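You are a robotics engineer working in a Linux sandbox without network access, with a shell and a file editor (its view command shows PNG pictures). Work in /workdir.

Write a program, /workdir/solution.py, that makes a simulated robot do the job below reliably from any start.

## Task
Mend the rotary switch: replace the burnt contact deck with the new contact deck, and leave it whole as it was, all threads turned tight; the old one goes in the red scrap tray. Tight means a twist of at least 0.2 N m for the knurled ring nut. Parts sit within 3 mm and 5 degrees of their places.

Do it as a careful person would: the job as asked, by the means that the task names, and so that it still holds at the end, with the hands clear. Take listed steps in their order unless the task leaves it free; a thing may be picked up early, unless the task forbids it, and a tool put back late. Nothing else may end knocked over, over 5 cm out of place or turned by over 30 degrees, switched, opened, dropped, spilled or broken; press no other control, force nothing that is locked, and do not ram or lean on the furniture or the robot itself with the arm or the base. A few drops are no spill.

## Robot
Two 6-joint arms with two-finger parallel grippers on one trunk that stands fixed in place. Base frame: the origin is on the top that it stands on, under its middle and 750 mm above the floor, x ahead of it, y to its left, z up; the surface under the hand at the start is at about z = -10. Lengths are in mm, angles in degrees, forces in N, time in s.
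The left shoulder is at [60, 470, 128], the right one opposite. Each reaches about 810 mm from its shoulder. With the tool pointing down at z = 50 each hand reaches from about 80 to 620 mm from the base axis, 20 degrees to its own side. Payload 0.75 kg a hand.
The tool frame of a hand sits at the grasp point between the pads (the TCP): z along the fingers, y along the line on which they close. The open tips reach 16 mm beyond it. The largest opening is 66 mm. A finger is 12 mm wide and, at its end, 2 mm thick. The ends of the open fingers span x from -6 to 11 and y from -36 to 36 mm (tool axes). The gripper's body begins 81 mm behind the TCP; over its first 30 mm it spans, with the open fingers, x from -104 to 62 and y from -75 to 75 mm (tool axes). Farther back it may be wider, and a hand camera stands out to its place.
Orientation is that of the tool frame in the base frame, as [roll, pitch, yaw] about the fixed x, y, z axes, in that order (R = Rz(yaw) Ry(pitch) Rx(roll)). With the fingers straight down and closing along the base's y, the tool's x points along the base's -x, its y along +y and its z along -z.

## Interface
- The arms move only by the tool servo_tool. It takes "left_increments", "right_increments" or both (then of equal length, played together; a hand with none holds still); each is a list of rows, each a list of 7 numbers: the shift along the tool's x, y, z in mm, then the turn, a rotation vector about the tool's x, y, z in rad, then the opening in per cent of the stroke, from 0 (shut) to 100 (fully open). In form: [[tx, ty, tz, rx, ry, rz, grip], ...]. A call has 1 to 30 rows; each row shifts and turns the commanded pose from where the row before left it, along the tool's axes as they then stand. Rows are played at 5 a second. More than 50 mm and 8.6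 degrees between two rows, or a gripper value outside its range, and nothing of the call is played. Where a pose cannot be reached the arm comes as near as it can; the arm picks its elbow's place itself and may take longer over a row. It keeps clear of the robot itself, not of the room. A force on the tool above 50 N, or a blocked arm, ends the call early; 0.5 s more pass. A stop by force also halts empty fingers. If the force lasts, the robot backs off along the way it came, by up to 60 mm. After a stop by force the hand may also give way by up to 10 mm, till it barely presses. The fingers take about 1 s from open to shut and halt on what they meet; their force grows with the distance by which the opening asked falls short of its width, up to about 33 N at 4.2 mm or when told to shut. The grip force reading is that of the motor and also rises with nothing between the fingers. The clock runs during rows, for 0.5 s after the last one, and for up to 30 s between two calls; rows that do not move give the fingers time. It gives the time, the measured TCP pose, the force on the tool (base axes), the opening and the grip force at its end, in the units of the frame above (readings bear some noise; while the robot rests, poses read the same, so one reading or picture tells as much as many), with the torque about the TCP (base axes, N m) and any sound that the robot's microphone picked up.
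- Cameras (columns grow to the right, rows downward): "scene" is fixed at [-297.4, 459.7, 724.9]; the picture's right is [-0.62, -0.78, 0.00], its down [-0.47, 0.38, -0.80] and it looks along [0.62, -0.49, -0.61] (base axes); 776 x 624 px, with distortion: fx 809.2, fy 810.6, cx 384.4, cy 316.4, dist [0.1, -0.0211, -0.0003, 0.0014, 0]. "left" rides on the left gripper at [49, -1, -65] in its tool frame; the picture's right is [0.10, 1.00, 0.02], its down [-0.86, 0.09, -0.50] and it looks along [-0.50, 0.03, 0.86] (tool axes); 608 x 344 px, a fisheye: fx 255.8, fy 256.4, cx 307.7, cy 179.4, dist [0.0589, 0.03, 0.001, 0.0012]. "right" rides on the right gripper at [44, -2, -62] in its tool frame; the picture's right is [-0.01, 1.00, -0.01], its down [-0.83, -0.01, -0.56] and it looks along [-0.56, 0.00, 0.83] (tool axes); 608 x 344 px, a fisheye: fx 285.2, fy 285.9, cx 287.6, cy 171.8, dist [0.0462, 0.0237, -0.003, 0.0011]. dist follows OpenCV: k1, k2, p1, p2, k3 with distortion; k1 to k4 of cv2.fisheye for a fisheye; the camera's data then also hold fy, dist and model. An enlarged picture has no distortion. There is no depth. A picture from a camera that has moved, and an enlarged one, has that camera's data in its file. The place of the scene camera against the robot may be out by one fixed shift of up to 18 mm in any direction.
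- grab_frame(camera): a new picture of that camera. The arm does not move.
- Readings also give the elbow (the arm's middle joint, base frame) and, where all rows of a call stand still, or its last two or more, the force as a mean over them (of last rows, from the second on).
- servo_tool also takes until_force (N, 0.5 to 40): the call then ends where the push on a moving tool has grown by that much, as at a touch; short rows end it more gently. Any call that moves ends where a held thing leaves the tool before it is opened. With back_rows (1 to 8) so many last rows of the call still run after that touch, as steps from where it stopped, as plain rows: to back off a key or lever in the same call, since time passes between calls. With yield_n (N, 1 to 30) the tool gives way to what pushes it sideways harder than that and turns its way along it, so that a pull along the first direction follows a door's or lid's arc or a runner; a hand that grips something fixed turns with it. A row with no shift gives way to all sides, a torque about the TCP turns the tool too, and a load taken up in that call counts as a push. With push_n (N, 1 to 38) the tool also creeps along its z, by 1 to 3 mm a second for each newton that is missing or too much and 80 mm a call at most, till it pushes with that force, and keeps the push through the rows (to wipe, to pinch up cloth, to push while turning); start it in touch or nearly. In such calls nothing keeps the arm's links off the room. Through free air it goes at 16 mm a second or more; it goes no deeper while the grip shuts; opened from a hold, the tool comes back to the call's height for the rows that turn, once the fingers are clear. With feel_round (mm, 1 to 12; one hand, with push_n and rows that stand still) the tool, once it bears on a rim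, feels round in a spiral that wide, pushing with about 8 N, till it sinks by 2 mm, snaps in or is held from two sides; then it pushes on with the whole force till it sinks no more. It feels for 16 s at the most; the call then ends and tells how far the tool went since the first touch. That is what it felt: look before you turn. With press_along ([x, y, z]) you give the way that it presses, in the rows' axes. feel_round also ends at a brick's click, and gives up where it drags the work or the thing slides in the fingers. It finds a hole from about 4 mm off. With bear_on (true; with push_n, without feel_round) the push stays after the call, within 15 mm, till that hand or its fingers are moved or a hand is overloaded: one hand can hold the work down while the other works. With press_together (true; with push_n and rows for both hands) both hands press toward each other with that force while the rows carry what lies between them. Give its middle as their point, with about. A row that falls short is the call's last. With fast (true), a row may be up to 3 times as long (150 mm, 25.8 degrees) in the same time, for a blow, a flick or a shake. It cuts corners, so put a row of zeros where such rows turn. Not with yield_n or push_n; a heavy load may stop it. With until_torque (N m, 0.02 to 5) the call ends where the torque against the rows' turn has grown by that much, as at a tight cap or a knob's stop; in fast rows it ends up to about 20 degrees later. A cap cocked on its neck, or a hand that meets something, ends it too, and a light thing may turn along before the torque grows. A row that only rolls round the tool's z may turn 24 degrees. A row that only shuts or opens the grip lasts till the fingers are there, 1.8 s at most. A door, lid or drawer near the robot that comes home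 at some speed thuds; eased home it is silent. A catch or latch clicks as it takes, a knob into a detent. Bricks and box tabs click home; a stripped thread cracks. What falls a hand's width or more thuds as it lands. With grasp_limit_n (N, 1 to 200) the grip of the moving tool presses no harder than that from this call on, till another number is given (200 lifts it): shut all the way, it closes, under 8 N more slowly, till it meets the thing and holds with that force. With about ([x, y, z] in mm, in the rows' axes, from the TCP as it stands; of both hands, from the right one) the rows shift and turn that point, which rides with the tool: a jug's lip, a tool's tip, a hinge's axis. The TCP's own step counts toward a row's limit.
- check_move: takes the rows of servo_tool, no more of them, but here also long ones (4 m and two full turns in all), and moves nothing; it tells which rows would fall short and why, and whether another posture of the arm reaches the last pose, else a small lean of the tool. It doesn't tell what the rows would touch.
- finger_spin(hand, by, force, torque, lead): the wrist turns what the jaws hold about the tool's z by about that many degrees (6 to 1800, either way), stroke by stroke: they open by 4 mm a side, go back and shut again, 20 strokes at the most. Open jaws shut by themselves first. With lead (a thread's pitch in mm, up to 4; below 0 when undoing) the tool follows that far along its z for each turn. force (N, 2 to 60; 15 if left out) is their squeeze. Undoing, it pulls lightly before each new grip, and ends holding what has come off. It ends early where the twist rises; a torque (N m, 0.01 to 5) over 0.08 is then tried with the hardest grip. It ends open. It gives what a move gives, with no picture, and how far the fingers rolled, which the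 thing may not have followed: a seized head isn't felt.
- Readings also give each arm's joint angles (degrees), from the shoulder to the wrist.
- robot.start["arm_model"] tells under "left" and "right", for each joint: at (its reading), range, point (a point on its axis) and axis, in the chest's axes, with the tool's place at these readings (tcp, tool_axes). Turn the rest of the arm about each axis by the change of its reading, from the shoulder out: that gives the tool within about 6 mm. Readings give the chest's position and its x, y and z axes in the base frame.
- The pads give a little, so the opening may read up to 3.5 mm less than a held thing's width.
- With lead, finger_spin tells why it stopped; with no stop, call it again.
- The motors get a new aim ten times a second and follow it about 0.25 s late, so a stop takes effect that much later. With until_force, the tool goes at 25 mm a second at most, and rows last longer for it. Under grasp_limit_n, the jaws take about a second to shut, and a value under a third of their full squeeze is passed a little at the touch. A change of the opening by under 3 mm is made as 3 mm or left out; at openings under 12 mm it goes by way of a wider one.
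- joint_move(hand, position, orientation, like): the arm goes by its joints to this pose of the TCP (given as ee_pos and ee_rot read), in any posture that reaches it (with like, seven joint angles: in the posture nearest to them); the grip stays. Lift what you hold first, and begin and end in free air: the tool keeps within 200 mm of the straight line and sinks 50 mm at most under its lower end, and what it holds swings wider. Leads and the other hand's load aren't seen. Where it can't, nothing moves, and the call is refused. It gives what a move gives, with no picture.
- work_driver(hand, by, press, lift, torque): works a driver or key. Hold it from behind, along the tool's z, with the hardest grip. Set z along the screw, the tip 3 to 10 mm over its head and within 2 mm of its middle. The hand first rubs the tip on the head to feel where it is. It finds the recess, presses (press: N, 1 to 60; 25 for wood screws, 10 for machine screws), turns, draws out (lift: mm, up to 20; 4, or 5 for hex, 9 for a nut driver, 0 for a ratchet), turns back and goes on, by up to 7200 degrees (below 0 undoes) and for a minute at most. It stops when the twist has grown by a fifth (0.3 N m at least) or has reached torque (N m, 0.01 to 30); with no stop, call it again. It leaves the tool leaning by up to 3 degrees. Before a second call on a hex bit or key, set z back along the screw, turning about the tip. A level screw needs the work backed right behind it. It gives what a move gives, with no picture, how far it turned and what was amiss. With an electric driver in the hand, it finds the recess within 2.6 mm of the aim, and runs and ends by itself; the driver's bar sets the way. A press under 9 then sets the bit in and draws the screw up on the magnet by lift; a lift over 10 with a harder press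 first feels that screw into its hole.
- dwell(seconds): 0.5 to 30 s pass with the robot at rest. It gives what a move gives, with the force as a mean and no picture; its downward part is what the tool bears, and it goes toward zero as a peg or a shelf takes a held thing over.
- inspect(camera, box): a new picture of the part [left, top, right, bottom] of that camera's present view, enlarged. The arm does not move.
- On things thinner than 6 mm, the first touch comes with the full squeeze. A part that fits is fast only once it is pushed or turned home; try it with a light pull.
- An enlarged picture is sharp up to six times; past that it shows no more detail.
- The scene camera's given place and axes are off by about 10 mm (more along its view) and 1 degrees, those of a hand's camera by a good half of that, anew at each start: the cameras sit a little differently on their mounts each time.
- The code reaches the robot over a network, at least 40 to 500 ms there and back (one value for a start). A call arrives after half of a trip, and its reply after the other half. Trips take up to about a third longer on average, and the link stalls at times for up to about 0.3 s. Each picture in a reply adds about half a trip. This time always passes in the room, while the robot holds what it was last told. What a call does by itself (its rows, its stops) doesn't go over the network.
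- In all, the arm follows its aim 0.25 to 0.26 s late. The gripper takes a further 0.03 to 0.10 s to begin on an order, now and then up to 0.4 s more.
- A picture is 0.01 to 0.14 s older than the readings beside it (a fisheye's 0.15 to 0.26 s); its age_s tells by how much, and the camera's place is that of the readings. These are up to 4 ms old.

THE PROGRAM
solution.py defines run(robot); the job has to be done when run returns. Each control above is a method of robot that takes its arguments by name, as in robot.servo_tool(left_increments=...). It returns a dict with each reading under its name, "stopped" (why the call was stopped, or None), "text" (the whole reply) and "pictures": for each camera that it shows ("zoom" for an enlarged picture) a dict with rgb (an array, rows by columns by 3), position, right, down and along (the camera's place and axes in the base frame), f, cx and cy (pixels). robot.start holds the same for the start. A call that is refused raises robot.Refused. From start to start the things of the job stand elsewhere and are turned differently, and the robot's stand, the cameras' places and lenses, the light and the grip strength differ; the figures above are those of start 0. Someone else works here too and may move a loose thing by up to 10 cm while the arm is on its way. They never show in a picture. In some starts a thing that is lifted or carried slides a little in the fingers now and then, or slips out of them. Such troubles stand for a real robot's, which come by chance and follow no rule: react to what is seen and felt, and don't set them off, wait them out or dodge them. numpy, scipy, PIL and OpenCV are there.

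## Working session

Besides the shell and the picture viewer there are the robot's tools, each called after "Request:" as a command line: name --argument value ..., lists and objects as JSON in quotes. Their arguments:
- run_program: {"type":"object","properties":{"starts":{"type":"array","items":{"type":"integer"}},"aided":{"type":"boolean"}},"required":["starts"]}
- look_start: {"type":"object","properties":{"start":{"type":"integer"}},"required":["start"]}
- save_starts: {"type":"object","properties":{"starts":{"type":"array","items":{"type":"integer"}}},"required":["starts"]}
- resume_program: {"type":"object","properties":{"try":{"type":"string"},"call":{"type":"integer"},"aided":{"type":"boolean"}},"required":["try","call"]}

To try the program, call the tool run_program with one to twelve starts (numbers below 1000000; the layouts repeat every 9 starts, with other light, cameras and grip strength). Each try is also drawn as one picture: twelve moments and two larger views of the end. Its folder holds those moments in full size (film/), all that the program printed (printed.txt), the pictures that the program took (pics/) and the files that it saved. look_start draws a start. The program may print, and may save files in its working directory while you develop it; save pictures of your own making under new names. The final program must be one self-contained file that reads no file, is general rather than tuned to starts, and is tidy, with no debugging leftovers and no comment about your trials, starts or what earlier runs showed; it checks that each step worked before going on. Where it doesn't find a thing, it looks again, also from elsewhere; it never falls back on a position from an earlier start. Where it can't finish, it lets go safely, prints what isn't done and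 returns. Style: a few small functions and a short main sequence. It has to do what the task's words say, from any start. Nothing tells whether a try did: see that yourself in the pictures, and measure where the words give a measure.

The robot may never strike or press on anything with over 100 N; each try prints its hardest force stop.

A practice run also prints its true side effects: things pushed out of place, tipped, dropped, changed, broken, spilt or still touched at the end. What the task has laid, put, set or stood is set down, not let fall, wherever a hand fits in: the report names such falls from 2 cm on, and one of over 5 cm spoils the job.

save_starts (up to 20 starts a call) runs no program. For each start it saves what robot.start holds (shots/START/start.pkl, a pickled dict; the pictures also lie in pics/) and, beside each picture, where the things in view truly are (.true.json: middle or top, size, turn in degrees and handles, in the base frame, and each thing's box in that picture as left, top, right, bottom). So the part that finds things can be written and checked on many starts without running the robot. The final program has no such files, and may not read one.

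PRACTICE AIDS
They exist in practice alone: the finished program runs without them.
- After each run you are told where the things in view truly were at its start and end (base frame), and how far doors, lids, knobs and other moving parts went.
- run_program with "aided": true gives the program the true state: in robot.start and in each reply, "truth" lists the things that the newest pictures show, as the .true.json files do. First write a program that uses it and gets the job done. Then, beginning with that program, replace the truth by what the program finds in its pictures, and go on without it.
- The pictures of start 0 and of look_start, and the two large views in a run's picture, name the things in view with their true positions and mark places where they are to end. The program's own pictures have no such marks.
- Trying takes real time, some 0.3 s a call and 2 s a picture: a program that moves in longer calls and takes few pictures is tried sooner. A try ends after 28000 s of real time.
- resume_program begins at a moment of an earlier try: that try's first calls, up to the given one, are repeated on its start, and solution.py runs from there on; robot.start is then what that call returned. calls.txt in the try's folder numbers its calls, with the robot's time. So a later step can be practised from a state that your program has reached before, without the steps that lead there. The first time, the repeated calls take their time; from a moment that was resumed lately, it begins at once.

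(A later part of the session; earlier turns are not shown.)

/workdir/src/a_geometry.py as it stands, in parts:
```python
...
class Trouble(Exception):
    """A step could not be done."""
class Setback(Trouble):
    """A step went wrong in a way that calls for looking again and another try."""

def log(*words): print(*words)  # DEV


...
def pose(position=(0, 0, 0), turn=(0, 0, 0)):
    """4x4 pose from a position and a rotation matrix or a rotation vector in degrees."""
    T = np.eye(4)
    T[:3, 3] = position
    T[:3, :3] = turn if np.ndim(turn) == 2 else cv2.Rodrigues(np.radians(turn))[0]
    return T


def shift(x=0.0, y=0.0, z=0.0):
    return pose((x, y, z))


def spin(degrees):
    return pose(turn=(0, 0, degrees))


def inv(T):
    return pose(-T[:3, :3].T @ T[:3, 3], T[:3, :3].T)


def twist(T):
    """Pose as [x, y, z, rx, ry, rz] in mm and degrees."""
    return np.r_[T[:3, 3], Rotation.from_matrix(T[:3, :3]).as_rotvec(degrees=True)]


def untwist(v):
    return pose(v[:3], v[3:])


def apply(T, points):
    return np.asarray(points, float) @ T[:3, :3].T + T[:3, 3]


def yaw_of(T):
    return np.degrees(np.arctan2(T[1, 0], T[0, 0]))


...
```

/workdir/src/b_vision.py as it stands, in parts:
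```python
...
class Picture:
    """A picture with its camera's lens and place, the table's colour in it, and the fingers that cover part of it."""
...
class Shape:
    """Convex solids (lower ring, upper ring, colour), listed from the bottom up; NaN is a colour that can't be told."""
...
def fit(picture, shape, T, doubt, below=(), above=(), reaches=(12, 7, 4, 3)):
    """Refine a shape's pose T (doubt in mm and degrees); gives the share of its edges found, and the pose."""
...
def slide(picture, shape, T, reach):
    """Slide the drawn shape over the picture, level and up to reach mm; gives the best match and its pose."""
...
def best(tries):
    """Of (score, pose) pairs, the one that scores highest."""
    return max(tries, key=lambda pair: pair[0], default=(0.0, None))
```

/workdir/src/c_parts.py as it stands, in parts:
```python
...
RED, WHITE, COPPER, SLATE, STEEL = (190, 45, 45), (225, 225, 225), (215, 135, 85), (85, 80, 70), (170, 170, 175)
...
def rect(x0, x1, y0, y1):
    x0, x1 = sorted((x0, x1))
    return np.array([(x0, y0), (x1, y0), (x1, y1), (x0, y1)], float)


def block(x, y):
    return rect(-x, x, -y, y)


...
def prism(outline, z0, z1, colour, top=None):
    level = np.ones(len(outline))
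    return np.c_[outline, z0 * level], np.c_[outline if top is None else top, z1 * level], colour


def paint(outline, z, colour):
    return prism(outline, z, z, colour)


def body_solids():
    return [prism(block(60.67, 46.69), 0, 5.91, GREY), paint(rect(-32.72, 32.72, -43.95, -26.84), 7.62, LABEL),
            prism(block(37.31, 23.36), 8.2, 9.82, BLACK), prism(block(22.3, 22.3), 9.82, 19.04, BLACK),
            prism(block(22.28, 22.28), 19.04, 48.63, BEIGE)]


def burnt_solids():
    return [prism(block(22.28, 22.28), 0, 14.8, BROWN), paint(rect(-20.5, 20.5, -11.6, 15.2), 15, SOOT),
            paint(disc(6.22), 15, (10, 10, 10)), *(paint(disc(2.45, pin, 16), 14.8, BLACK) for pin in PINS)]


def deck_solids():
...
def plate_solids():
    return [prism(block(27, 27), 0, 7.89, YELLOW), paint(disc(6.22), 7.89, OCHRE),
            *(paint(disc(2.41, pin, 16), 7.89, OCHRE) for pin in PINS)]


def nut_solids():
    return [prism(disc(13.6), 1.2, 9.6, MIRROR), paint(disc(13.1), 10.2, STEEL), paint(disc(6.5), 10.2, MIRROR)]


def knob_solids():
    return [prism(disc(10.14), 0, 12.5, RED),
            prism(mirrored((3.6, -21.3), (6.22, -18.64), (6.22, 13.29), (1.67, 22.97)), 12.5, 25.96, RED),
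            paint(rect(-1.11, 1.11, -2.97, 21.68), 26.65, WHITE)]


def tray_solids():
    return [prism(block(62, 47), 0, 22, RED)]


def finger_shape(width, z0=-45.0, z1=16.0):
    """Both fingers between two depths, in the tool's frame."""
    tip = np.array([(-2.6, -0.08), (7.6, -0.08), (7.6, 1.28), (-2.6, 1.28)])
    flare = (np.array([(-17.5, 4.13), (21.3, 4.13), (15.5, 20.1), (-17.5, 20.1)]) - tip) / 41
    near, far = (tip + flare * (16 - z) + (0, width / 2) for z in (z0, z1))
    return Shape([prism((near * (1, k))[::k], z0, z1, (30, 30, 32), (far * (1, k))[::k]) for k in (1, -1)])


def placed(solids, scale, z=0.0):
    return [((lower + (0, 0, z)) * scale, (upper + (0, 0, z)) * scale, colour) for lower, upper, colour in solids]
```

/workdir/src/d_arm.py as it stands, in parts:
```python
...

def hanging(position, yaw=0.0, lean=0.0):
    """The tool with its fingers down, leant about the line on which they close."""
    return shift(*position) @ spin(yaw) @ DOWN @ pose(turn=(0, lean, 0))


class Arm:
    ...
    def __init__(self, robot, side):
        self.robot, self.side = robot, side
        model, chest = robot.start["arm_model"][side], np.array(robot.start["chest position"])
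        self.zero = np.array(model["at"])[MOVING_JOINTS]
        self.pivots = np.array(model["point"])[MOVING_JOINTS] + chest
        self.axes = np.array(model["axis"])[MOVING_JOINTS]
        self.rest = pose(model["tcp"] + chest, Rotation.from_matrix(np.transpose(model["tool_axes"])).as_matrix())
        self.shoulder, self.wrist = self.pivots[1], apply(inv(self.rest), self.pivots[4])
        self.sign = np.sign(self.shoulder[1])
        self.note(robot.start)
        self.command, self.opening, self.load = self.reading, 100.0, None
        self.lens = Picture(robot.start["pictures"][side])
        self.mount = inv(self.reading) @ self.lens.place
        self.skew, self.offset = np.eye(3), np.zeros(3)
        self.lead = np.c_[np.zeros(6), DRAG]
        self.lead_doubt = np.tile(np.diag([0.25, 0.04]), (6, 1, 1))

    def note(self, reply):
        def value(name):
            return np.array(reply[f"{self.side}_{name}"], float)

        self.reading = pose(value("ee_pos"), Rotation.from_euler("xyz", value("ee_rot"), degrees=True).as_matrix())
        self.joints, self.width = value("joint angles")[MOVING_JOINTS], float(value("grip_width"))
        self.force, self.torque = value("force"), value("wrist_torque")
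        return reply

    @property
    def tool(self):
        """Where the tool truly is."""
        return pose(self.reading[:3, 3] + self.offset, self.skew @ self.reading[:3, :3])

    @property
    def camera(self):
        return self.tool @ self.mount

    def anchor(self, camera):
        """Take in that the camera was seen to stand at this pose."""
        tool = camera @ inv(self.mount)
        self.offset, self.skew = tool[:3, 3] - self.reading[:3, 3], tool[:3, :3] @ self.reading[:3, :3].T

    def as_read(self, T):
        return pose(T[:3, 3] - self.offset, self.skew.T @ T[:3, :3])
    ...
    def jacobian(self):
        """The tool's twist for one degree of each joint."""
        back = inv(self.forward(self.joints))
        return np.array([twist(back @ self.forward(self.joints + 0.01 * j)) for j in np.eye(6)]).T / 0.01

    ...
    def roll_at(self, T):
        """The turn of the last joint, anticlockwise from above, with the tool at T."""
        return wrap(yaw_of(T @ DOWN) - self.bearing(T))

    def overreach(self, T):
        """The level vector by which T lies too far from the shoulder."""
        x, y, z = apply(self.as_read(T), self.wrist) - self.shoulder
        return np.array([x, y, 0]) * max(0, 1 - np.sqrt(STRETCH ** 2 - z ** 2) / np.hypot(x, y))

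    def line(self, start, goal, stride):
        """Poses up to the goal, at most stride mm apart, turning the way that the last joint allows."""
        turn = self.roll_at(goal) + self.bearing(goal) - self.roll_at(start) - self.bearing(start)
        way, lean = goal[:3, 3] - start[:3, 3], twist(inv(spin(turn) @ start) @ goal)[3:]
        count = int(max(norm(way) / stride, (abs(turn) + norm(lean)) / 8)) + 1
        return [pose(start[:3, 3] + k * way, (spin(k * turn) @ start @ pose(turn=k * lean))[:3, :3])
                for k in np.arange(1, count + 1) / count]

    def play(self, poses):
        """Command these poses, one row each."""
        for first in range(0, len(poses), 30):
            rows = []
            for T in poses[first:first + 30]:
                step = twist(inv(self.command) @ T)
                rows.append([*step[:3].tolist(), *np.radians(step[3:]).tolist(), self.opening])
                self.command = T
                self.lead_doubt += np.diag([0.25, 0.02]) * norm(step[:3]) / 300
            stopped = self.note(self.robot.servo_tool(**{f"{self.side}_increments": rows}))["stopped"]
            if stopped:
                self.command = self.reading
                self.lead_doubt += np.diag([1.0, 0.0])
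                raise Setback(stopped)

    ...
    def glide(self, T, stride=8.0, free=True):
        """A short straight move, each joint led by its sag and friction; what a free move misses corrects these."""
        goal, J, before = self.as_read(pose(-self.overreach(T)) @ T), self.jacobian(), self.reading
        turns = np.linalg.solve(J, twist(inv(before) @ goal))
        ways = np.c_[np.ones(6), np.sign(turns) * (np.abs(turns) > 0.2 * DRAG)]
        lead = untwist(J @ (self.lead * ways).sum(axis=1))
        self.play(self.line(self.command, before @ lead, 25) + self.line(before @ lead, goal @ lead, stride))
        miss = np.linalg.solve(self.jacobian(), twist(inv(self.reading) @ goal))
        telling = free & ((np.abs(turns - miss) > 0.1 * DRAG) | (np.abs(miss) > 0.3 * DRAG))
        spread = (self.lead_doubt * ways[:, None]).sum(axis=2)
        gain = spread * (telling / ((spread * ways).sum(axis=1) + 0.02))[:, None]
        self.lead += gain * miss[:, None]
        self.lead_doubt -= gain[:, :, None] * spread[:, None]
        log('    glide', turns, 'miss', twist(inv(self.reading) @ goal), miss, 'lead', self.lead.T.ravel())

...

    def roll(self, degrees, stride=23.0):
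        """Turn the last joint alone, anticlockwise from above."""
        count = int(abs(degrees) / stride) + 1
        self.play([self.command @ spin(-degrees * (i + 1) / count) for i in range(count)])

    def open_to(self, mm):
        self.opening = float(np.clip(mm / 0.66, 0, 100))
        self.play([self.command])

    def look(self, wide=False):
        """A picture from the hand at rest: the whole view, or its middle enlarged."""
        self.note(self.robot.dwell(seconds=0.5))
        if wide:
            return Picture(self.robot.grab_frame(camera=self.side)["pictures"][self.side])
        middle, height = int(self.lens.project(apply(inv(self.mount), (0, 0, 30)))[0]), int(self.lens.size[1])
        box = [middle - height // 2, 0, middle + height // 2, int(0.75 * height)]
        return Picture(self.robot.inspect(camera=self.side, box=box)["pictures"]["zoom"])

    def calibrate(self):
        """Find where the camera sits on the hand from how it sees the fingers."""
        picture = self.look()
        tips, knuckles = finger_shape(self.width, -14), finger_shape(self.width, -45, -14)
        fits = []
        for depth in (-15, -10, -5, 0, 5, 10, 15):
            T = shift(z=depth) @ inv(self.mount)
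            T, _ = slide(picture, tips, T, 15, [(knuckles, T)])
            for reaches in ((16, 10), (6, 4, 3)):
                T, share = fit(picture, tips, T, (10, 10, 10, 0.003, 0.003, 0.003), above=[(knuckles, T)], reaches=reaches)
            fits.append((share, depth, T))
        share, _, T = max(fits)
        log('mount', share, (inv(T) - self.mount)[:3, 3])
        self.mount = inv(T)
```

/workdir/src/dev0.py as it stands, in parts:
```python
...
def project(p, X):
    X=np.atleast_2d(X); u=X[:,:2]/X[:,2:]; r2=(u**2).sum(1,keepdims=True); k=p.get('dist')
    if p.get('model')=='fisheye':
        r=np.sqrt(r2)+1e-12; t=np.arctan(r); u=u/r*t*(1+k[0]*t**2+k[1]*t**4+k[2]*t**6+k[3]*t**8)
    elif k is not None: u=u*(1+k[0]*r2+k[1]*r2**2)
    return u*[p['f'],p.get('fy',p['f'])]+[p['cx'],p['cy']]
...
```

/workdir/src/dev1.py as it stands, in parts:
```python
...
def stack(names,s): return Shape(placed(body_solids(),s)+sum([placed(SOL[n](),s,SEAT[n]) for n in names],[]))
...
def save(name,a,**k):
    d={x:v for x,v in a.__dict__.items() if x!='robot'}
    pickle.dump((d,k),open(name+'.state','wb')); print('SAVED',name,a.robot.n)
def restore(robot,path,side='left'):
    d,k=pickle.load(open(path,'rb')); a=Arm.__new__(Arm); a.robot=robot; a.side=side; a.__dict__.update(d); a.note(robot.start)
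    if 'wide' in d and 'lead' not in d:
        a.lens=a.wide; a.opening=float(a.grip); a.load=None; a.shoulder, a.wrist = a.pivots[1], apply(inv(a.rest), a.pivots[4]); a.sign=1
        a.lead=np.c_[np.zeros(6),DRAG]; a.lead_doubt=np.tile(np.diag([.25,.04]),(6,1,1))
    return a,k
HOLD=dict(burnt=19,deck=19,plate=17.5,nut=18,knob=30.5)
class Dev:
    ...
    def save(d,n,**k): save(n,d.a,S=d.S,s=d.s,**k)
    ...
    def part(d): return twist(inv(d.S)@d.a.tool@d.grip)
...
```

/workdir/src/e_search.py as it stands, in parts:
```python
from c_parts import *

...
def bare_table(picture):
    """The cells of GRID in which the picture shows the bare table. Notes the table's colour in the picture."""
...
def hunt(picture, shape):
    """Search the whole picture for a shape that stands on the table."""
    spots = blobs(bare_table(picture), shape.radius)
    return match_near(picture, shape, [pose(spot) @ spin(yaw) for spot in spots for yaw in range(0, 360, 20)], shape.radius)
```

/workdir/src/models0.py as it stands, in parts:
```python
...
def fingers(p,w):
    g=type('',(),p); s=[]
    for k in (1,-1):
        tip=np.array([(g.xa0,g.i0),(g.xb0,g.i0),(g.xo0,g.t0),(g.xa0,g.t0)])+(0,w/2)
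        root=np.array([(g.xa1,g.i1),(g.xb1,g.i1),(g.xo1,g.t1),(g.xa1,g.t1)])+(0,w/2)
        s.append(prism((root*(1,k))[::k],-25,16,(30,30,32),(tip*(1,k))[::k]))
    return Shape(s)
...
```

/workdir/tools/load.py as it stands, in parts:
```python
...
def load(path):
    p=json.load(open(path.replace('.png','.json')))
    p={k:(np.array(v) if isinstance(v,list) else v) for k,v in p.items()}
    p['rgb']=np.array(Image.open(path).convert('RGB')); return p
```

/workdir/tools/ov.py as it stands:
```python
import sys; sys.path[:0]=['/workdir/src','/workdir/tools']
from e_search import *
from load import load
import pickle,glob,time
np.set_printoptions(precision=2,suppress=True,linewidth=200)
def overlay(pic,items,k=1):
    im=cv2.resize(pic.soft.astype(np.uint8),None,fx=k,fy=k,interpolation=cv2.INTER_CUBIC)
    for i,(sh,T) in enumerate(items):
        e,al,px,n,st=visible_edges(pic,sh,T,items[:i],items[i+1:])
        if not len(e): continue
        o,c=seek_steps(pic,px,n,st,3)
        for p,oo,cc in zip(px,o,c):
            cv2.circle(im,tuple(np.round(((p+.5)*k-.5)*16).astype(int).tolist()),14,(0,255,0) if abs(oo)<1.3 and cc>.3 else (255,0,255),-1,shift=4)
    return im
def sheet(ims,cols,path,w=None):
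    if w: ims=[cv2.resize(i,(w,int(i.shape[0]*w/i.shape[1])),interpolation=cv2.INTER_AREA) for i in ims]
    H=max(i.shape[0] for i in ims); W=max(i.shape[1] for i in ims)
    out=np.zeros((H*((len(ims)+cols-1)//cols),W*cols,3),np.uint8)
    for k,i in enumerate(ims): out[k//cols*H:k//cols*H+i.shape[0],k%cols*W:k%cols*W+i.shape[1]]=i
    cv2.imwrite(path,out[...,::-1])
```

```bash
cd /workdir && python - <<'E'
p='src/d_arm.py'; s=open(p).read()
s=s.replace("from c_parts import *","from e_search import *")
s=s.replace('''        self.command, self.opening, self.load = self.reading, 100.0, None
        self.lens = Picture(robot.start["pictures"][side])
        self.mount = inv(self.reading) @ self.lens.place
        self.skew, self.offset = np.eye(3), np.zeros(3)
''','''        self.command, self.opening, self.squeeze, self.load = self.reading, 100.0, 200, None
        self.view = Picture(robot.start["pictures"][side])
        self.mount = inv(self.reading) @ self.view.place
        self.skew, self.offset = np.eye(3), np.array([0, 0, 6.0])
''')
s=s.replace('''    @property
    def camera(self):
        return self.tool @ self.mount

    def anchor(self, camera):
        """Take in that the camera was seen to stand at this pose."""
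        tool = camera @ inv(self.mount)
''','''    def anchor(self, seen, true):
        """Take in that a thing which the hand sees at one pose truly stands at another."""
        tool = true @ inv(seen) @ self.tool
''')
i=s.index("    def look(self")
s=s[:i]+'''    def look(self, wide=False):
        """A picture from the hand at rest: the whole view, or its middle enlarged."""
        self.note(self.robot.dwell(seconds=0.5))
        if wide:
            data = self.robot.grab_frame(camera=self.side)["pictures"][self.side]
        else:
            middle = int(self.view.project(apply(self.view.place @ inv(self.mount), (0, 0, 30)))[0])
            half = int(self.view.size[1]) // 2
            data = self.robot.inspect(camera=self.side, box=[middle - half, 0, middle + half, half * 3 // 2])["pictures"]["zoom"]
        keep(self, data)  # DEV
        return Picture(data, self.tool @ self.mount, self.view.backdrop, [(finger_shape(self.width), self.tool)])

    def calibrate(self):
        """Learn the table's colour, and where the camera sits on the hand from how it sees the fingers."""
        self.view = self.look(wide=True)
        bare_table(self.view)
        self.open_to(36)
        picture, tips, knuckles = self.look(), finger_shape(self.width, -14), finger_shape(self.width, -45, -14)
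        fits = []
        for depth in range(-15, 16, 5):
            T = pose(picture.place[:3, 2] * depth) @ self.tool
            picture.fingers = [(knuckles, T)]
            _, T = slide(picture, tips, T, 15)
            for reaches in ((16, 10), (6, 4, 3)):
                picture.fingers = [(knuckles, T)]
                share, T = fit(picture, tips, T, (10, 10, 10, 0.003, 0.003, 0.003), reaches=reaches)
            fits.append((share, T))
        log('mount', best(fits)[0], (inv(best(fits)[1]) @ picture.place - self.mount)[:3, 3])
        self.mount = inv(best(fits)[1]) @ picture.place
        self.open_to(66)
'''
s=s.replace('''self.robot.servo_tool(**{f"{self.side}_increments": rows})''','''self.robot.servo_tool(**{f"{self.side}_increments": rows}, grasp_limit_n=self.squeeze)''')
s=s.replace('''    def roll(self''','''    def creep(self, height, force, step=2.0):
        """Go straight down or up to a height in small steps; False where more than force N holds the tool back."""
        way, J = np.sign(height - self.tool[2, 3]), self.jacobian()
        turns = np.linalg.solve(J, np.r_[self.reading[2, :3] * way, 0, 0, 0])
        lead = self.lead[:, 0] + self.lead[:, 1] * np.sign(turns) * (np.abs(turns) > 0.15 * np.abs(turns).max())
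        self.play(self.line(self.command, self.reading @ untwist(J @ lead), 4))
        free = []
        while way * (height - self.tool[2, 3]) > 0:
            self.play([shift(z=way * step) @ self.command])
            free.append(-way * self.force[2])
            log('    creep', self.tool[:3, 3], self.force)
            if free[-1] > min(np.median(free), 15) + force:
                return False
        return True

    def roll(self''')
open(p,'w').write(s)
p='src/a_geometry.py'; s=open(p).read()
s=s.replace("def log(*words): print(*words)  # DEV","from devtools import log, keep  # DEV")
open(p,'w').write(s)
E
git mv 2>/dev/null; mv src/e_search.py src/d_search.py; mv src/d_arm.py src/e_arm.py; sed -i 's/from e_search/from d_search/' src/e_arm.py tools/ov.py; mv src/dev0.py src/dev1.py src/models0.py old/v2/
grep -n "lower" data/p013.txt | head -70; grep -n "glide" data/p013.txt | head -20
```

```text
53:   lower 83.5 [-0.25 -0.69 82.92 -0.14 -0.01 -0.03] [-6.6  9.   0.7]
56:   lower 81.0 [ 0.21 -0.14 80.42 -0.14 -0.01 -0.03] [ 1.6 -3.5  5.9]
59:   lower 78.5 [ 0.31 -0.38 79.01  0.06 -0.11 -0.03] [ 4.7 -8.5  3.2]
62:   lower 76.0 [ 0.23 -0.51 75.52 -0.04  0.09 -0.02] [-3.4  3.   1.2]
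74:   lower 83.5 [ 0.58 -0.39 82.26  0.03 -0.11  0.05] [ 4.2 -8.   2.9]
77:   lower 81.0 [ 0.94 -0.21 76.58 -0.18  0.4  -0.13] [-6.5 11.  -1.3]
80:   lower 78.5 [ 0.64 -0.14 76.08 -0.08  0.4  -0.13] [  9.2 -14.7  -0.9]
83:   lower 76.0 [ 1.13  0.01 75.47 -0.07  0.19  0.06] [ 4.6 -8.6  2.8]
93:   lower 83.5 [ 2.53 -0.52 84.52  0.05 -0.19  0.  ] [ 5.  -5.6  3.7]
96:   lower 81.0 [ 2.78 -0.35 84.22  0.05 -0.29 -0.  ] [ 1.9 -4.2 13.5]
106:   lower 83.5 [-0.8  -0.04 84.    0.1  -0.07  0.08] [ 6.3 -8.3  4.7]
109:   lower 81.0 [ 0.1  -0.53 80.4  -0.2  -0.17  0.08] [-0.9  1.5  2.9]
112:   lower 78.5 [ 0.01 -0.42 80.4  -0.21 -0.16 -0.12] [ 2.5 -5.   2.4]
115:   lower 76.0 [ 0.06 -0.49 75.49 -0.12 -0.36 -0.13] [ 2.7 -4.4  5.9]
133:   lower 83.5 [-1.27 -0.2  86.31  0.06 -0.24  0.17] [ 2.6 -3.8 11.5]
151:   lower 83.5 [ 0.99  1.54 83.58  0.16 -0.17 -0.14] [-0.1  0.7  4.5]
154:   lower 81.0 [ 0.41  0.73 80.78 -0.03 -0.18  0.05] [ 4.7 -9.3  4. ]
157:   lower 78.5 [ 0.2   0.68 76.68  0.05 -0.16 -0.35] [ 1.6 -3.1  6.1]
160:   lower 76.0 [ 0.72  1.14 76.67  0.04 -0.36 -0.35] [ 4.1 -7.3  3.6]
178:   lower 83.5 [-0.19  2.08 84.22  0.02 -0.19 -0.02] [ 8.  -9.8  9.6]
181:   lower 81.0 [-0.1   2.   84.12  0.13 -0.19  0.08] [ 1.9  0.  11.7]
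199:   lower 83.5 [-0.34 -0.59 83.08  0.13 -0.08 -0.05] [ 1.9 -3.3  6. ]
202:   lower 81.0 [ 0.26 -0.26 79.68  0.14  0.01  0.05] [ 1.7 -2.9  6.4]
205:   lower 78.5 [ 0.14 -0.23 77.18  0.14 -0.19  0.04] [  6.7 -10.3   2.9]
208:   lower 76.0 [ 0.14 -0.23 77.08  0.14 -0.19  0.04] [-2.8  5.  -2.3]
220:   lower 83.5 [ 0.37 -1.3  85.65  0.14 -0.15 -0.09] [ 3.  -7.   3.7]
238:   lower 83.5 [-0.05 -0.5  80.17 -0.04 -0.14  0.07] [ 0.7 -0.9  3.4]
241:   lower 81.0 [-0.17 -0.39 80.07 -0.04 -0.04  0.08] [-4.3  6.  -4.4]
244:   lower 78.5 [ 0.03 -0.26 76.28 -0.14  0.26  0.09] [-2.9  3.1  2.8]
247:   lower 76.0 [ 0.31 -0.28 73.48 -0.14  0.06  0.08] [  7.1 -10.5   2.4]
250:   lower 73.5 [ 0.28 -0.23 72.27 -0.04 -0.14  0.07] [  5.5 -11.2   3.3]
253:   lower 71.0 [ 1.22  0.32 72.27  0.06 -0.34  0.07] [ 3.8 -5.9  4. ]
256:   lower 68.5 [ 0.3  -0.03 66.67 -0.04 -0.14  0.07] [ 1.1 -3.7  5.4]
259:   lower 66.0 [ 0.2  -0.02 66.77 -0.04 -0.14  0.07] [-4.6  5.4 -3.2]
262:   lower 63.5 [ 0.32 -0.18 62.48 -0.15  0.07 -0.02] [ 0.9 -3.3  4.3]
265:   lower 61.0 [ 0.36 -0.04 62.07 -0.05 -0.03 -0.02] [ 5.  -6.4  3.8]
268:   lower 58.5 [ 0.27  0.12 57.98 -0.15  0.27 -0.01] [ 2.8 -4.5  5.5]
271:   lower 56.0 [ 0.63  0.14 54.67 -0.04 -0.14  0.17] [ 6.4 -9.6  2.2]
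274:   lower 53.5 [ 0.56  0.15 53.57 -0.04 -0.24  0.17] [ 4.9 -9.9  3.4]
277:   lower 51.0 [ 0.78 -0.04 50.87  0.05 -0.33 -0.03] [ 3.2 -4.8  6.3]
280:   lower 48.5 [ 0.74 -0.07 49.27 -0.04 -0.24  0.17] [-2.   1.3  4.6]
283:   lower 46.0 [ 1.24  0.08 48.87 -0.04 -0.44  0.16] [ 2.9 -6.5 18. ]
336:   lower 83.5 [ 0.13  0.22 81.83  0.19  0.17 -0.02] [ 5.9 -7.9  3.4]
339:   lower 81.0 [ 0.38  0.3  81.12  0.19  0.07 -0.03] [ 4.2 -7.8  3.8]
342:   lower 78.5 [ 0.42  0.3  80.91  0.19 -0.03 -0.03] [ 1.7 -4.2  4.8]
3:    glide [-0.01  1.68  2.58  0.09 -4.05 -0.43] miss [-0.01  0.71 -2.01 -0.38 -0.32  0.14] [ 0.01 -0.35  0.14 -0.25 -0.24 -0.04] lead [ 0.01 -0.29  0.12 -0.2  -0.2  -0.03  0.15  0.96  0.62  0.27  0.38  0.11]
7:    glide [-0.   -1.62 -3.66 -0.08  5.27  0.27] miss [ 0.46 -2.35  0.51  0.29  0.09 -0.2 ] [ 0.16 -0.1   0.24  0.23  0.05  0.3 ] lead [ 0.13 -0.35  0.26 -0.07 -0.17  0.14  0.15  0.99  0.53  0.19  0.4   0.21]
10:    glide [  0.31   5.35  14.42   0.13 -19.86  -1.27] miss [ 1.83 -1.43 -0.68 -0.43  0.68 -0.17] [ 0.49 -0.45  0.29 -1.04  0.17  1.32] lead [ 0.5  -0.72  0.5  -0.92 -0.03  1.22  0.24  0.94  0.57  0.06  0.37  0.05]
13:    glide [ 0.53  2.93  0.97 -1.33 -3.65  2.17] miss [-0.87  1.38  0.4  -0.1  -0.25 -0.07] [-0.15  0.2  -0.12  0.18 -0.3  -0.21] lead [ 0.42 -0.6   0.43 -0.83 -0.2   1.12  0.23  0.95  0.56 -0.    0.39 -0.03]
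15:    glide [-0.15  0.2  -0.12  0.18 -0.3  -0.21] miss [ 0.3  -1.94  1.39  0.32  0.37  0.31] [ 0.3   0.21  0.09 -0.1   0.17  0.03] lead [ 0.57 -0.6   0.47 -0.87 -0.12  1.13  0.1   0.95  0.53 -0.03  0.39 -0.04]
17:    glide [ 0.3   0.21  0.09 -0.1   0.17  0.03] miss [ 0.26 -0.11  1.22  0.01  0.06  0.02] [ 0.02  0.17  0.11 -0.03 -0.24  0.  ] lead [ 0.58 -0.6   0.47 -0.89 -0.24  1.13  0.1   0.95  0.53 -0.02  0.29 -0.04]
19:    glide [ 0.02  2.02  1.02  0.18 -2.98 -0.31] miss [-1.06  1.08  1.53  0.01 -0.14  0.03] [-0.05  0.45 -0.14  0.19 -0.39 -0.23] lead [ 0.55 -0.31  0.4  -0.8  -0.4   1.03  0.11  0.98  0.5   0.01  0.36  0.  ]
21:    glide [-0.05  0.45 -0.14  0.19 -0.39 -0.23] miss [ 0.66 -0.05  1.3   0.3   0.25 -0.09] [-0.09  0.36 -0.09  0.01  0.13 -0.03] lead [ 0.51 -0.13  0.4  -0.8  -0.35  1.02  0.13  0.99  0.5   0.01  0.35  0.01]
23:    glide [-0.09  0.36 -0.09  0.01  0.13 -0.03] miss [-0.25  0.79  0.5   0.   -0.05 -0.08] [-0.1   0.19 -0.1   0.06 -0.12 -0.07] lead [ 0.48 -0.05  0.4  -0.77 -0.4   0.99  0.14  1.    0.5   0.01  0.32  0.01]
27:    glide [-0.   -4.12 -1.64 -0.51  5.75  0.71] miss [-1.14  0.6  -0.38  0.1  -0.   -0.1 ] [ 0.04  0.19 -0.32  0.08  0.19  0.1 ] lead [ 0.51  0.06  0.2  -0.72 -0.29  1.05  0.14  0.93  0.56 -0.    0.34  0.03]
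30:    glide [  0.01 -15.1   -8.65  -1.51  23.67   2.38] miss [ 0.48 -1.15 -0.4  -0.    0.1  -0.1 ] [ 0.14 -0.21  0.11 -0.08  0.16  0.27] lead [ 0.62 -0.1   0.28 -0.78 -0.17  1.26  0.14  0.95  0.55  0.    0.35  0.05]
33:    glide [ 0.5   1.42  2.24 -0.   -3.34  0.06] miss [-0.97  1.85 -2.73  0.22 -0.34  0.59] [-0.35  0.02 -0.53  0.34  0.31 -0.99] lead [ 0.34 -0.08 -0.15 -0.47  0.08  0.41  0.1   0.95  0.47  0.02  0.31 -0.02]
35:    glide [-0.35  0.44  0.58  0.37 -1.22 -1.11] miss [ 0.22  0.94 -0.88  0.1  -0.56  0.21] [-0.27 -0.33  0.36  0.33 -0.49 -0.57] lead [ 0.21 -0.24  0.03 -0.36 -0.16  0.12  0.2   0.93  0.5   0.16  0.35  0.19]
37:    glide [-0.27 -0.33  0.36  0.33 -0.49 -0.57] miss [-0.26 -1.72 -1.4   0.1  -0.27  0.19] [ 0.11 -0.3   0.17  0.2  -0.08 -0.12] lead [ 0.26 -0.24  0.12 -0.27 -0.2   0.07  0.18  0.93  0.51  0.19  0.35  0.21]
39:    glide [ 0.11 -0.3   0.17  0.2  -0.08 -0.12] miss [-0.16  0.17 -2.53 -0.02 -0.09 -0.12] [-0.05 -0.15 -0.26  0.01  0.33  0.11] lead [ 0.24 -0.32  0.01 -0.27 -0.07  0.11  0.17  0.98  0.5   0.19  0.34  0.2 ]
41:    glide [-0.05 -0.15 -0.26  0.01  0.33  0.11] miss [-0.21 -0.4  -1.58 -0.02 -0.09 -0.12] [ 0.03 -0.14 -0.11  0.02  0.16  0.17] lead [ 0.25 -0.32 -0.04 -0.27  0.    0.18  0.17  0.98  0.54  0.19  0.4   0.24]
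43:    glide [ 0.03 -0.14 -0.11  0.02  0.16  0.17] miss [-1.45  0.64 -0.9  -0.01 -0.68  0.01] [-0.12 -0.16  0.08  0.28 -0.53 -0.21] lead [ 0.2  -0.32 -0.01 -0.1  -0.18  0.11  0.15  0.98  0.54  0.12  0.3   0.21]
48:    glide [-0.27  0.13  0.79  0.6  -1.51 -0.52] miss [ 0.37 -0.03  0.75  0.26  0.1  -0.13] [-0.09  0.11 -0.01  0.2   0.11 -0.03] lead [ 0.2  -0.32 -0.01 -0.1  -0.18  0.11  0.15  0.98  0.54  0.12  0.3   0.21]
50:    glide [-0.09  0.48  0.81  0.23 -1.07 -0.13] miss [-0.7  -0.18 -0.43  0.16  0.1  -0.13] [ 0.01  0.18 -0.37  0.1   0.35  0.12] lead [ 0.21 -0.22 -0.19 -0.05 -0.01  0.17  0.15  1.01  0.48  0.14  0.24  0.19]
52:    glide [ 0.01  0.32 -0.09  0.11 -0.07  0.09] miss [-0.3   0.62 -0.03 -0.14  0.01 -0.03] [ 0.    0.06 -0.11 -0.14 -0.01  0.08] lead [ 0.21 -0.22 -0.19 -0.05 -0.01  0.17  0.15  1.01  0.48  0.14  0.24  0.19]
```

```bash
cd /workdir && grep -h "lower" data/p014.txt | head -14;  grep -h "lower" runs/015_start1/printed.txt | tail -30; tail -5 runs/015_start1/calls.txt | cut -c1-300
```

```text
   lower [-0.57  0.05 83.04  0.08  0.09 -0.01] [ 2.4 -2.8  5.6]
   lower [-0.21  0.22 80.74  0.08 -0.01 -0.01] [ 2.1 -5.   4.2]
   lower [-0.29  0.13 79.35  0.07 -0.11 -0.01] [ 2.8 -4.6  5.3]
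   lower [-0.    0.3  77.44  0.08 -0.01 -0.01] [ 1.3 -2.8  5.6]
   lower [ 0.25  0.48 76.35  0.07 -0.11 -0.01] [ 3.1 -7.  10.6]
   lower [ 0.35  0.5  76.34  0.17 -0.11 -0.02] [ 5.3 -8.8 15.9]
   lower [ 4.1   2.02 90.05  0.52 -0.83 -0.02] [ 3.6 -4.4  6.1]
   lower [ 4.2   1.97 88.02  0.63 -1.03  0.07] [ 2.9 -6.   5.4]
   lower [ 4.31  2.06 87.72  0.63 -1.03  0.07] [ 1.2 -1.   5.2]
   lower [ 4.36  2.02 85.21  0.73 -1.13  0.06] [ 1.7 -2.3  5.8]
   lower [ 4.93  2.25 83.42  0.73 -1.03  0.06] [ 2.1 -2.2  5.4]
   lower [ 4.85  1.87 81.91  0.73 -1.13  0.06] [ 3.1 -3.2  8.4]
   lower [ 4.96  1.96 81.81  0.73 -1.13  0.06] [ 2.7 -3.1 11.6]
   lower [-3.72 -2.19 96.43 -0.3   0.64  0.18] [ 4.3 -5.6  0.7]
   lower [-2.7  -1.62 96.39 -0.2   0.34  0.18] [ 6.9 -8.   2.5]
   lower [-1.96 -1.33 95.76 -0.1   0.14  0.17] [ 7.5 -8.2  4. ]
   lower [-1.9  -1.34 93.64 -0.09  0.04  0.27] [ 6.2 -7.9  3.3]
   lower [-1.44 -1.23 93.43  0.01 -0.06  0.27] [  8.5 -10.7   8.8]
   lower [-1.39 -1.23 93.31  0.01 -0.16  0.27] [  7.3 -10.2   9.6]
   lower [-1.29 -1.27 93.29  0.11 -0.36  0.26] [ 7.5 -9.3 12. ]
   lower [-1.26  1.95 98.59 -0.11 -0.15 -0.09] [-4.7  8.9  0.1]
   lower [-0.73  2.2  97.49 -0.11 -0.15 -0.09] [-1.5  5.1  1.8]
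   lower [ 0.56  2.44 97.05 -0.01 -0.45 -0.09] [ 0.7 -0.3  5.4]
   lower [ 1.47  3.01 96.13  0.09 -0.55 -0.1 ] [ 2.1 -1.9  6.4]
   lower [ 1.58  3.1  93.43  0.09 -0.55 -0.1 ] [ 1.2 -0.6 14.6]
   lower [ 0.62 -2.58 94.91 -0.42 -0.04 -0.11] [ 2.4 -3.2  4.7]
   lower [ 1.73 -2.07 94.06 -0.22 -0.34 -0.12] [ 2.8 -3.2  5.9]
   lower [ 1.62 -2.16 93.46 -0.22 -0.34 -0.12] [ 4.4 -6.5 13.1]
   lower [ 1.92 -0.11 95.49  0.14 -0.25  0.09] [ 3.3 -5.4  4.8]
   lower [ 2.23 -0.03 94.36  0.14 -0.45  0.09] [ 2.5 -5.8  5.3]
   lower [ 2.82  0.26 94.15  0.25 -0.55  0.19] [-0.1  1.9  3.6]
   lower [ 2.74  0.47 93.45  0.25 -0.55  0.19] [ 3.8 -3.4 10.8]
   lower [ 2.74  0.47 93.45  0.25 -0.55  0.19] [ 1.6 -1.4 11.2]
   lower [-0.02  1.67 93.27 -0.    0.25 -0.05] [ 3.3 -4.9 11.1]
   lower [ 1.95 -1.23 93.86  0.08 -0.15  0.  ] [ 1.7 -2.9  6.8]
   lower [ 1.53 -1.39 92.96  0.08 -0.15  0.  ] [ 6.1 -7.7 13.1]
710 882.5 s inspect
711 884.3 s servo_tool
712 886.1 s servo_tool
713 887.3 s dwell
714 887.5 s inspect
```

```bash
cd /workdir && cat > src/devtools.py <<'E'
import pickle, numpy as np
np.set_printoptions(precision=2,suppress=True,linewidth=250)
STATE=dict(n=0,t=0,bench=None)
def log(*w): print(*[round(float(x),2) if isinstance(x,(float,np.floating)) else x for x in w])
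def keep(arm,data):
    b=STATE['bench']; meta={k:v for k,v in data.items() if k!='rgb'}
    d=dict(meta=meta,tool=arm.tool,mount=arm.mount,reading=arm.reading,width=arm.width,backdrop=arm.view.backdrop,side=arm.side,load=arm.load and arm.load.name,grip=getattr(arm,'grip',None))
    if b is not None: d.update(S=b.switch,s=b.scale,stack=[p.name for p in b.stack],places={p.name:p.place for p in b.things})
    pickle.dump(d,open(f"{STATE['n']:04d}.pkl",'wb'))
class Log:
    def __init__(s,r): s.r=r; s.start=r.start; s.Refused=r.Refused
    def __getattr__(s,name):
        if name.startswith('__'): raise AttributeError(name)
        def call(**k):
            r=getattr(s.r,name)(**k); STATE['n']+=1; n=STATE['n']
            if name=='servo_tool':
                a='right' if 'right_increments' in k else 'left'
                extra=[l for l in r['text'].split('\n') if not l.startswith(('left_','right_','left joints','right joints','chest','time')) and 'so far' not in l[:40]]
                print(f"      #{n} {a[0]} t{r['time']} n{len(k[a+'_increments'])}",r[a+'_ee_pos'],r[a+'_ee_rot'],'F',r[a+'_force'],'M',r[a+'_wrist_torque'],'w',r[a+'_grip_width'],*extra)
            elif name in('inspect','grab_frame'):
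                print(f'      #{n} picture',*[f"{t['name'].split()[-1][:4] if 'burnt' not in t['name'] else 'burnt'}{t['centre']}{t['yaw']}/{t.get('tilt')}" for t in r.get('truth',[]) if isinstance(t,dict) and 'leaf' not in t['name']])
            return r
        return call
E
python - <<'E'
p='src/c_parts.py'; s=open(p).read()
s=s.replace('''    return [prism(block(62, 47), 0, 22, RED)]
''','''    walls = [rect(-62, 62, -47, -44), rect(-62, 62, 44, 47), rect(-62, -59, -44, 44), rect(59, 62, -44, 44)]
    return [paint(block(59, 44), 4, RED), *(prism(wall, 0, 22, RED) for wall in walls)]
''')
open(p,'w').write(s)
p='src/e_arm.py'; s=open(p).read()
i=s.index("    def creep(self"); j=s.index("    def roll(self")
s=s[:i]+'''    def creep(self, height, force):
        """Go straight down or up to a height in small steps; False where more than force N holds the tool back."""
        way, J = np.sign(height - self.tool[2, 3]), self.jacobian()
        turns = np.linalg.solve(J, np.r_[self.reading[2, :3] * way, 0, 0, 0])
        lead = self.lead[:, 0] + self.lead[:, 1] * np.sign(turns) * (np.abs(turns) > 0.15 * np.abs(turns).max())
        self.play(self.line(self.command, self.reading @ untwist(J @ lead), 4))
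        while way * (height - self.tool[2, 3]) > 0:
            before = self.tool[2, 3]
            self.play([shift(z=2 * way) @ self.command])
            moved, push = way * (self.tool[2, 3] - before), -way * self.force[2]
            log('     creep', self.tool[:3, 3], self.force, np.median(self.friction[way][-15:]))
            if push > min(np.median(self.friction[way][-15:]) + force + 4 * (moved > 0.6), 40):
                return False
            if moved > 1.4:
                self.friction[way].append(push)
        return True

'''+s[j:]
s=s.replace('''        self.lead = np.c_[np.zeros(6), DRAG]
''','''        self.friction = {1: [7.0], -1: [7.0]}
        self.lead = np.c_[np.zeros(6), DRAG]
''')
s=s.replace('''        self.lead += gain * miss[:, None]
''','''        self.lead = np.clip(self.lead + gain * miss[:, None], (-2.5, 0), 2.5)
''')
s=s.replace("log('    glide'","log('     glide'")
open(p,'w').write(s)
E
cat > src/f_bench.py <<'E'
from e_arm import *


# ---------------------------------------------------------------- what stands where

class Thing:
    """A loose thing. Its underside is at seat when it is home on the spindle, and first meets the spindle at entry.

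    It is gripped with the TCP hold mm above its underside, across span mm, with the hand at one of the yaws.
    """

    def __init__(self, name, solids, seat=0.0, entry=0.0, hold=0.0, span=0.0, yaws=(0, 180)):
        self.name, self.solids, self.shape = name, solids, Shape(solids)
        self.seat, self.entry, self.hold, self.span, self.yaws = seat, entry, hold, span, yaws
        self.place = None

    def resize(self, factor):
        self.solids = placed(self.solids, factor)
        self.shape = Shape(self.solids)
        self.seat, self.entry, self.span = self.seat * factor, self.entry * factor, self.span * factor

    def grasp(self, yaw):
        """The tool's pose in the thing's frame."""
        return hanging((0, 0, self.hold), yaw) @ shift(x=-2)


class Bench:
    """The arms and all that is known of the table, whose top is at z = 0."""

    def __init__(self, robot):
        self.arms = [Arm(robot, "left"), Arm(robot, "right")]
        self.body, self.tray = Thing("switch", body_solids()), Thing("scrap tray", tray_solids())
        self.burnt = Thing("burnt deck", burnt_solids(), 48.63, 82.4, 19, 44.6)
        self.deck = Thing("new deck", deck_solids(), 48.63, 82.4, 19, 44.6)
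        self.plate = Thing("scale plate", plate_solids(), 63.6, 82.4, 17.5, 54)
        self.nut = Thing("ring nut", nut_solids(), 71.8, 82.4, 18, 26.5, range(0, 360, 30))
        self.knob = Thing("knob", knob_solids(), 82.82, 94.2, 30.5, 12.4, (90, 270))
        self.things = [self.tray, self.burnt, self.deck, self.plate, self.nut, self.knob]
        self.stack = {part: part.seat for part in (self.burnt, self.plate, self.nut, self.knob)}
        self.switch, self.scale, self.worker = None, 1.0, None
        self.bare = np.zeros(GRID.shape[:2], bool)

    def resize(self, factor):
        self.scale *= factor
        for thing in (self.body, *self.things[1:]):
            thing.resize(factor)
        self.stack = {part: part.seat for part in self.stack}

    def switch_shape(self, without=None):
        """The switch with the parts that are on it now."""
        parts = [placed(part.solids, 1, z) for part, z in self.stack.items() if part is not without]
        return Shape(sum(parts, self.body.solids))

    def other(self, arm):
        return self.arms[arm is self.arms[0]]

    def obstacles(self, without):
        """Upright cylinders (x, y, radius, height) round the robot's post, the switch and what lies on the table."""
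        found = [(0, 0, 52, 75), (0, 0, 29, 120), (0, 0, 19, 900)]
        found += [(*self.switch[:2, 3], radius * self.scale, top * self.scale) for radius, top in ((38, 73), (14, 95))]
        for thing in self.things:
            if thing.place is not None and thing is not without and thing not in self.stack:
                found.append((*thing.place[:2, 3], thing.shape.radius, 2 * thing.shape.middle[2]))
        return np.array(found)

    def strain(self, arm, T, part):
        """How ill the tool's pose T suits an arm: under 1 where it is in reach and clear of all but the part."""
        x, y, radius, top = self.obstacles(part).T
        points = apply(T, HAND)[:, None]
        depth = np.minimum(radius - np.hypot(points[..., 0] - x, points[..., 1] - y), top - points[..., 2]).max()
        cramped = max(0, 250 - norm(T[:2, 3] - arm.shoulder[:2]))
        roll = abs(arm.roll_at(T))
        return max(0, depth + 8) + norm(arm.overreach(shift(z=50) @ T)) + cramped + max(0, roll - 165) + roll / 200


# ---------------------------------------------------------------- moving about and looking

def travel(bench, arm, T):
    """Move over everything on the table to T."""
    cruise = max(152 * bench.scale, T[2, 3])
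    if norm((T - arm.tool)[:2, 3]) > 12 or abs(arm.roll_at(T) - arm.roll_at(arm.tool)) > 20:
        if arm.tool[2, 3] < cruise - 5:
            arm.glide(shift(z=cruise - arm.tool[2, 3]) @ arm.tool, 15)
        arm.go(shift(z=cruise - T[2, 3]) @ T)
    arm.glide(T, 15)


def home(arm, yaw=20):
    return hanging((250, 270 * arm.sign, 215), -yaw * arm.sign)


def retire(bench, arm):
    if norm((home(arm) - arm.tool)[:3, 3]) > 30:
        travel(bench, arm, home(arm))


def scan(bench, arms, yaws):
    """Wide pictures all over the table, from hands that turn on the spot."""
    for arm in bench.arms:
        retire(bench, arm)
    for arm in arms:
        for yaw in yaws:
            arm.go(home(arm, yaw))
            yield arm, arm.look(wide=True)


def seek(bench, name, shape, views=()):
    """Find a shape in the given views, or else in new ones; gives the arm that saw it, and its pose."""
    for yaws in ((), (-15, 25, 65, 105), (150, 85, 45, 5, -50, -100)):
        views = scan(bench, bench.arms, yaws) if yaws else views
        score, found = best((score, (arm, T)) for arm, picture in views for score, T in [hunt(picture, shape)])
        log('seek', name, score, found and found[0].side, found and twist(found[1]))
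        if score > 0.62:
            return found
    raise Trouble(f"the {name} is nowhere to be seen")


def sight_switch(bench, arm, rough=False):
    """The switch's pose as the hand sees it."""
    picture, shape = arm.look(), bench.switch_shape()
    share, T = fit(picture, shape, bench.switch, (5, 5, 5, 1.5, 1.5, 2))
    if rough or share < 0.7:
        guesses = [bench.switch @ spin(yaw + flip) for yaw in (-8, 0, 8) for flip in {0, 180 * rough}]
        slid = [slide(picture, shape, guess, 50)[1] for guess in guesses]
        share, T = best(fit(picture, shape, T, (20, 20, 20, 6, 6, 10), reaches=(24, 16, 10, 6, 4, 3)) for T in slid)
    log('  switch', share, twist(inv(bench.switch) @ T))
    if share < 0.5:
        raise Setback("the switch doesn't look as it should")
    return T


def upright(T):
    """The turn that stands T upright."""
    return pose(turn=np.degrees(np.cross(T[:3, 2], (0, 0, 1))))


def settle_switch(bench, arm, seen):
    """Take the switch to stand level on the table where this hand sees it."""
    tcp = pose(arm.tool[:3, 3])
    level = tcp @ upright(seen) @ inv(tcp) @ seen
    bench.switch = shift(*level[:2, 3]) @ spin(yaw_of(level))
    arm.anchor(seen, bench.switch)


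def measure_switch(bench, arm):
    """Find the switch's size and heading from how it seems to shift as the hand moves over it."""
    eyes, sights = [], []
    for x, y in ((-35, 10), (35, 10), (35, -25), (-35, -25), (0, 0)):
        arm.glide(bench.switch @ hanging((x, y, 158), 90), 15)
        seen = sight_switch(bench, arm)
        eyes.append((arm.tool @ arm.mount)[:3, 3])
        sights.append(apply(seen, (0, 0, 55)) - eyes[-1])
    eyes, sights = ((np.array(v) - np.mean(v, axis=0)) @ (1, 1j, 0) for v in (eyes, sights))
    ratio = -np.vdot(sights, eyes) / np.vdot(sights, sights)
    log('measure', abs(ratio) * bench.scale, np.angle(ratio, deg=True), np.abs(eyes + ratio * sights))
    bench.resize(abs(ratio))
    bench.switch = bench.switch @ spin(np.angle(ratio, deg=True))
    arm.anchor(seen, bench.switch)
    settle_switch(bench, arm, sight_switch(bench, arm))


def survey(bench):
    """Find the switch, tie both hands' readings to it, then map the table and find the new deck and the tray."""
    for arm in bench.arms:
        arm.go(home(arm))
        arm.calibrate()
    bench.resize(1.03)
    settle_switch(bench, *seek(bench, "switch", bench.switch_shape()))
    near, far = sorted(bench.arms, key=lambda arm: norm(bench.switch[:3, 3] - arm.shoulder))
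    travel(bench, near, hanging(bench.switch[:3, 3] + (0, 0, 185)))
    settle_switch(bench, near, sight_switch(bench, near, rough=True))
    measure_switch(bench, near)
    retire(bench, near)
    travel(bench, far, bench.switch @ hanging((0, 15, 190), 90))
    far.anchor(sight_switch(bench, far, rough=True), bench.switch)
    views = list(scan(bench, bench.arms, (105, 65, 25, -15)))
    bench.bare = np.any([bare_table(picture) for _, picture in views], axis=0)
    for thing in (bench.deck, bench.tray):
        _, thing.place = seek(bench, thing.name, thing.shape, views)
    by_tray = min(bench.arms, key=lambda arm: norm(bench.tray.place[:3, 3] - arm.shoulder))
    bench.worker = by_tray if norm((bench.switch[:3, 3] - by_tray.shoulder)[:2]) < STRETCH - 40 else near
    log('worker', bench.worker.side, twist(bench.switch), [(twist(pose(a.offset, a.skew))) for a in bench.arms])
E
python - <<'E'
p='/workdir/src/e_arm.py'; s=open(p).read()
s=s.replace('''

def hanging(''','''
# Points on the outside of the open hand: its fingers, its rail, the camera's bracket and the motor's box.
HAND = np.array([(x, k * y, z) for k in (-1, 1) for x0, x1, y, z in (
    (-3, 8, 35, 14), (-12, 15, 46, -10), (-20, 20, 62, -45), (-27, 27, 75, -85), (25, 66, 14, -55), (-112, -30, 23, -108),
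    (-112, -30, 0, -108)) for x in np.linspace(x0, x1, 4)])


def hanging(''',1).replace("shoulder\n\n# Points","shoulder\n# Points")
open(p,'w').write(s)
E
cat > solution.py <<'E'
import sys; sys.path.insert(0,'/workdir/src')
from f_bench import *
import devtools
def run(robot):
    b=Bench(devtools.Log(robot)); devtools.STATE['bench']=b
    survey(b)
    np.save('bare.npy',b.bare)
E
sed -n 1,30p src/e_arm.py
```

```text
from d_search import *


# ---------------------------------------------------------------- one arm

DOWN = pose(turn=(0, 180, 0))
MOVING_JOINTS = [0, 1, 3, 4, 5, 6]
DRAG = np.array([0.15, 1.0, 0.6, 0.3, 0.35, 0.1])  # degrees by which friction holds a joint back
STRETCH = 595.0  # farthest that the wrist is sent from the shoulder
# Points on the outside of the open hand: its fingers, its rail, the camera's bracket and the motor's box.
HAND = np.array([(x, k * y, z) for k in (-1, 1) for x0, x1, y, z in (
    (-3, 8, 35, 14), (-12, 15, 46, -10), (-20, 20, 62, -45), (-27, 27, 75, -85), (25, 66, 14, -55), (-112, -30, 23, -108),
    (-112, -30, 0, -108)) for x in np.linspace(x0, x1, 4)])


def hanging(position, yaw=0.0, lean=0.0):
    """The tool with its fingers down, leant about the line on which they close."""
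    return shift(*position) @ spin(yaw) @ DOWN @ pose(turn=(0, lean, 0))


class Arm:
    """An arm, with what is known of its friction and of how its readings and its camera's mount are off."""

    def __init__(self, robot, side):
        self.robot, self.side = robot, side
        model, chest = robot.start["arm_model"][side], np.array(robot.start["chest position"])
        self.zero = np.array(model["at"])[MOVING_JOINTS]
        self.pivots = np.array(model["point"])[MOVING_JOINTS] + chest
        self.axes = np.array(model["axis"])[MOVING_JOINTS]
        self.rest = pose(model["tcp"] + chest, Rotation.from_matrix(np.transpose(model["tool_axes"])).as_matrix())
```

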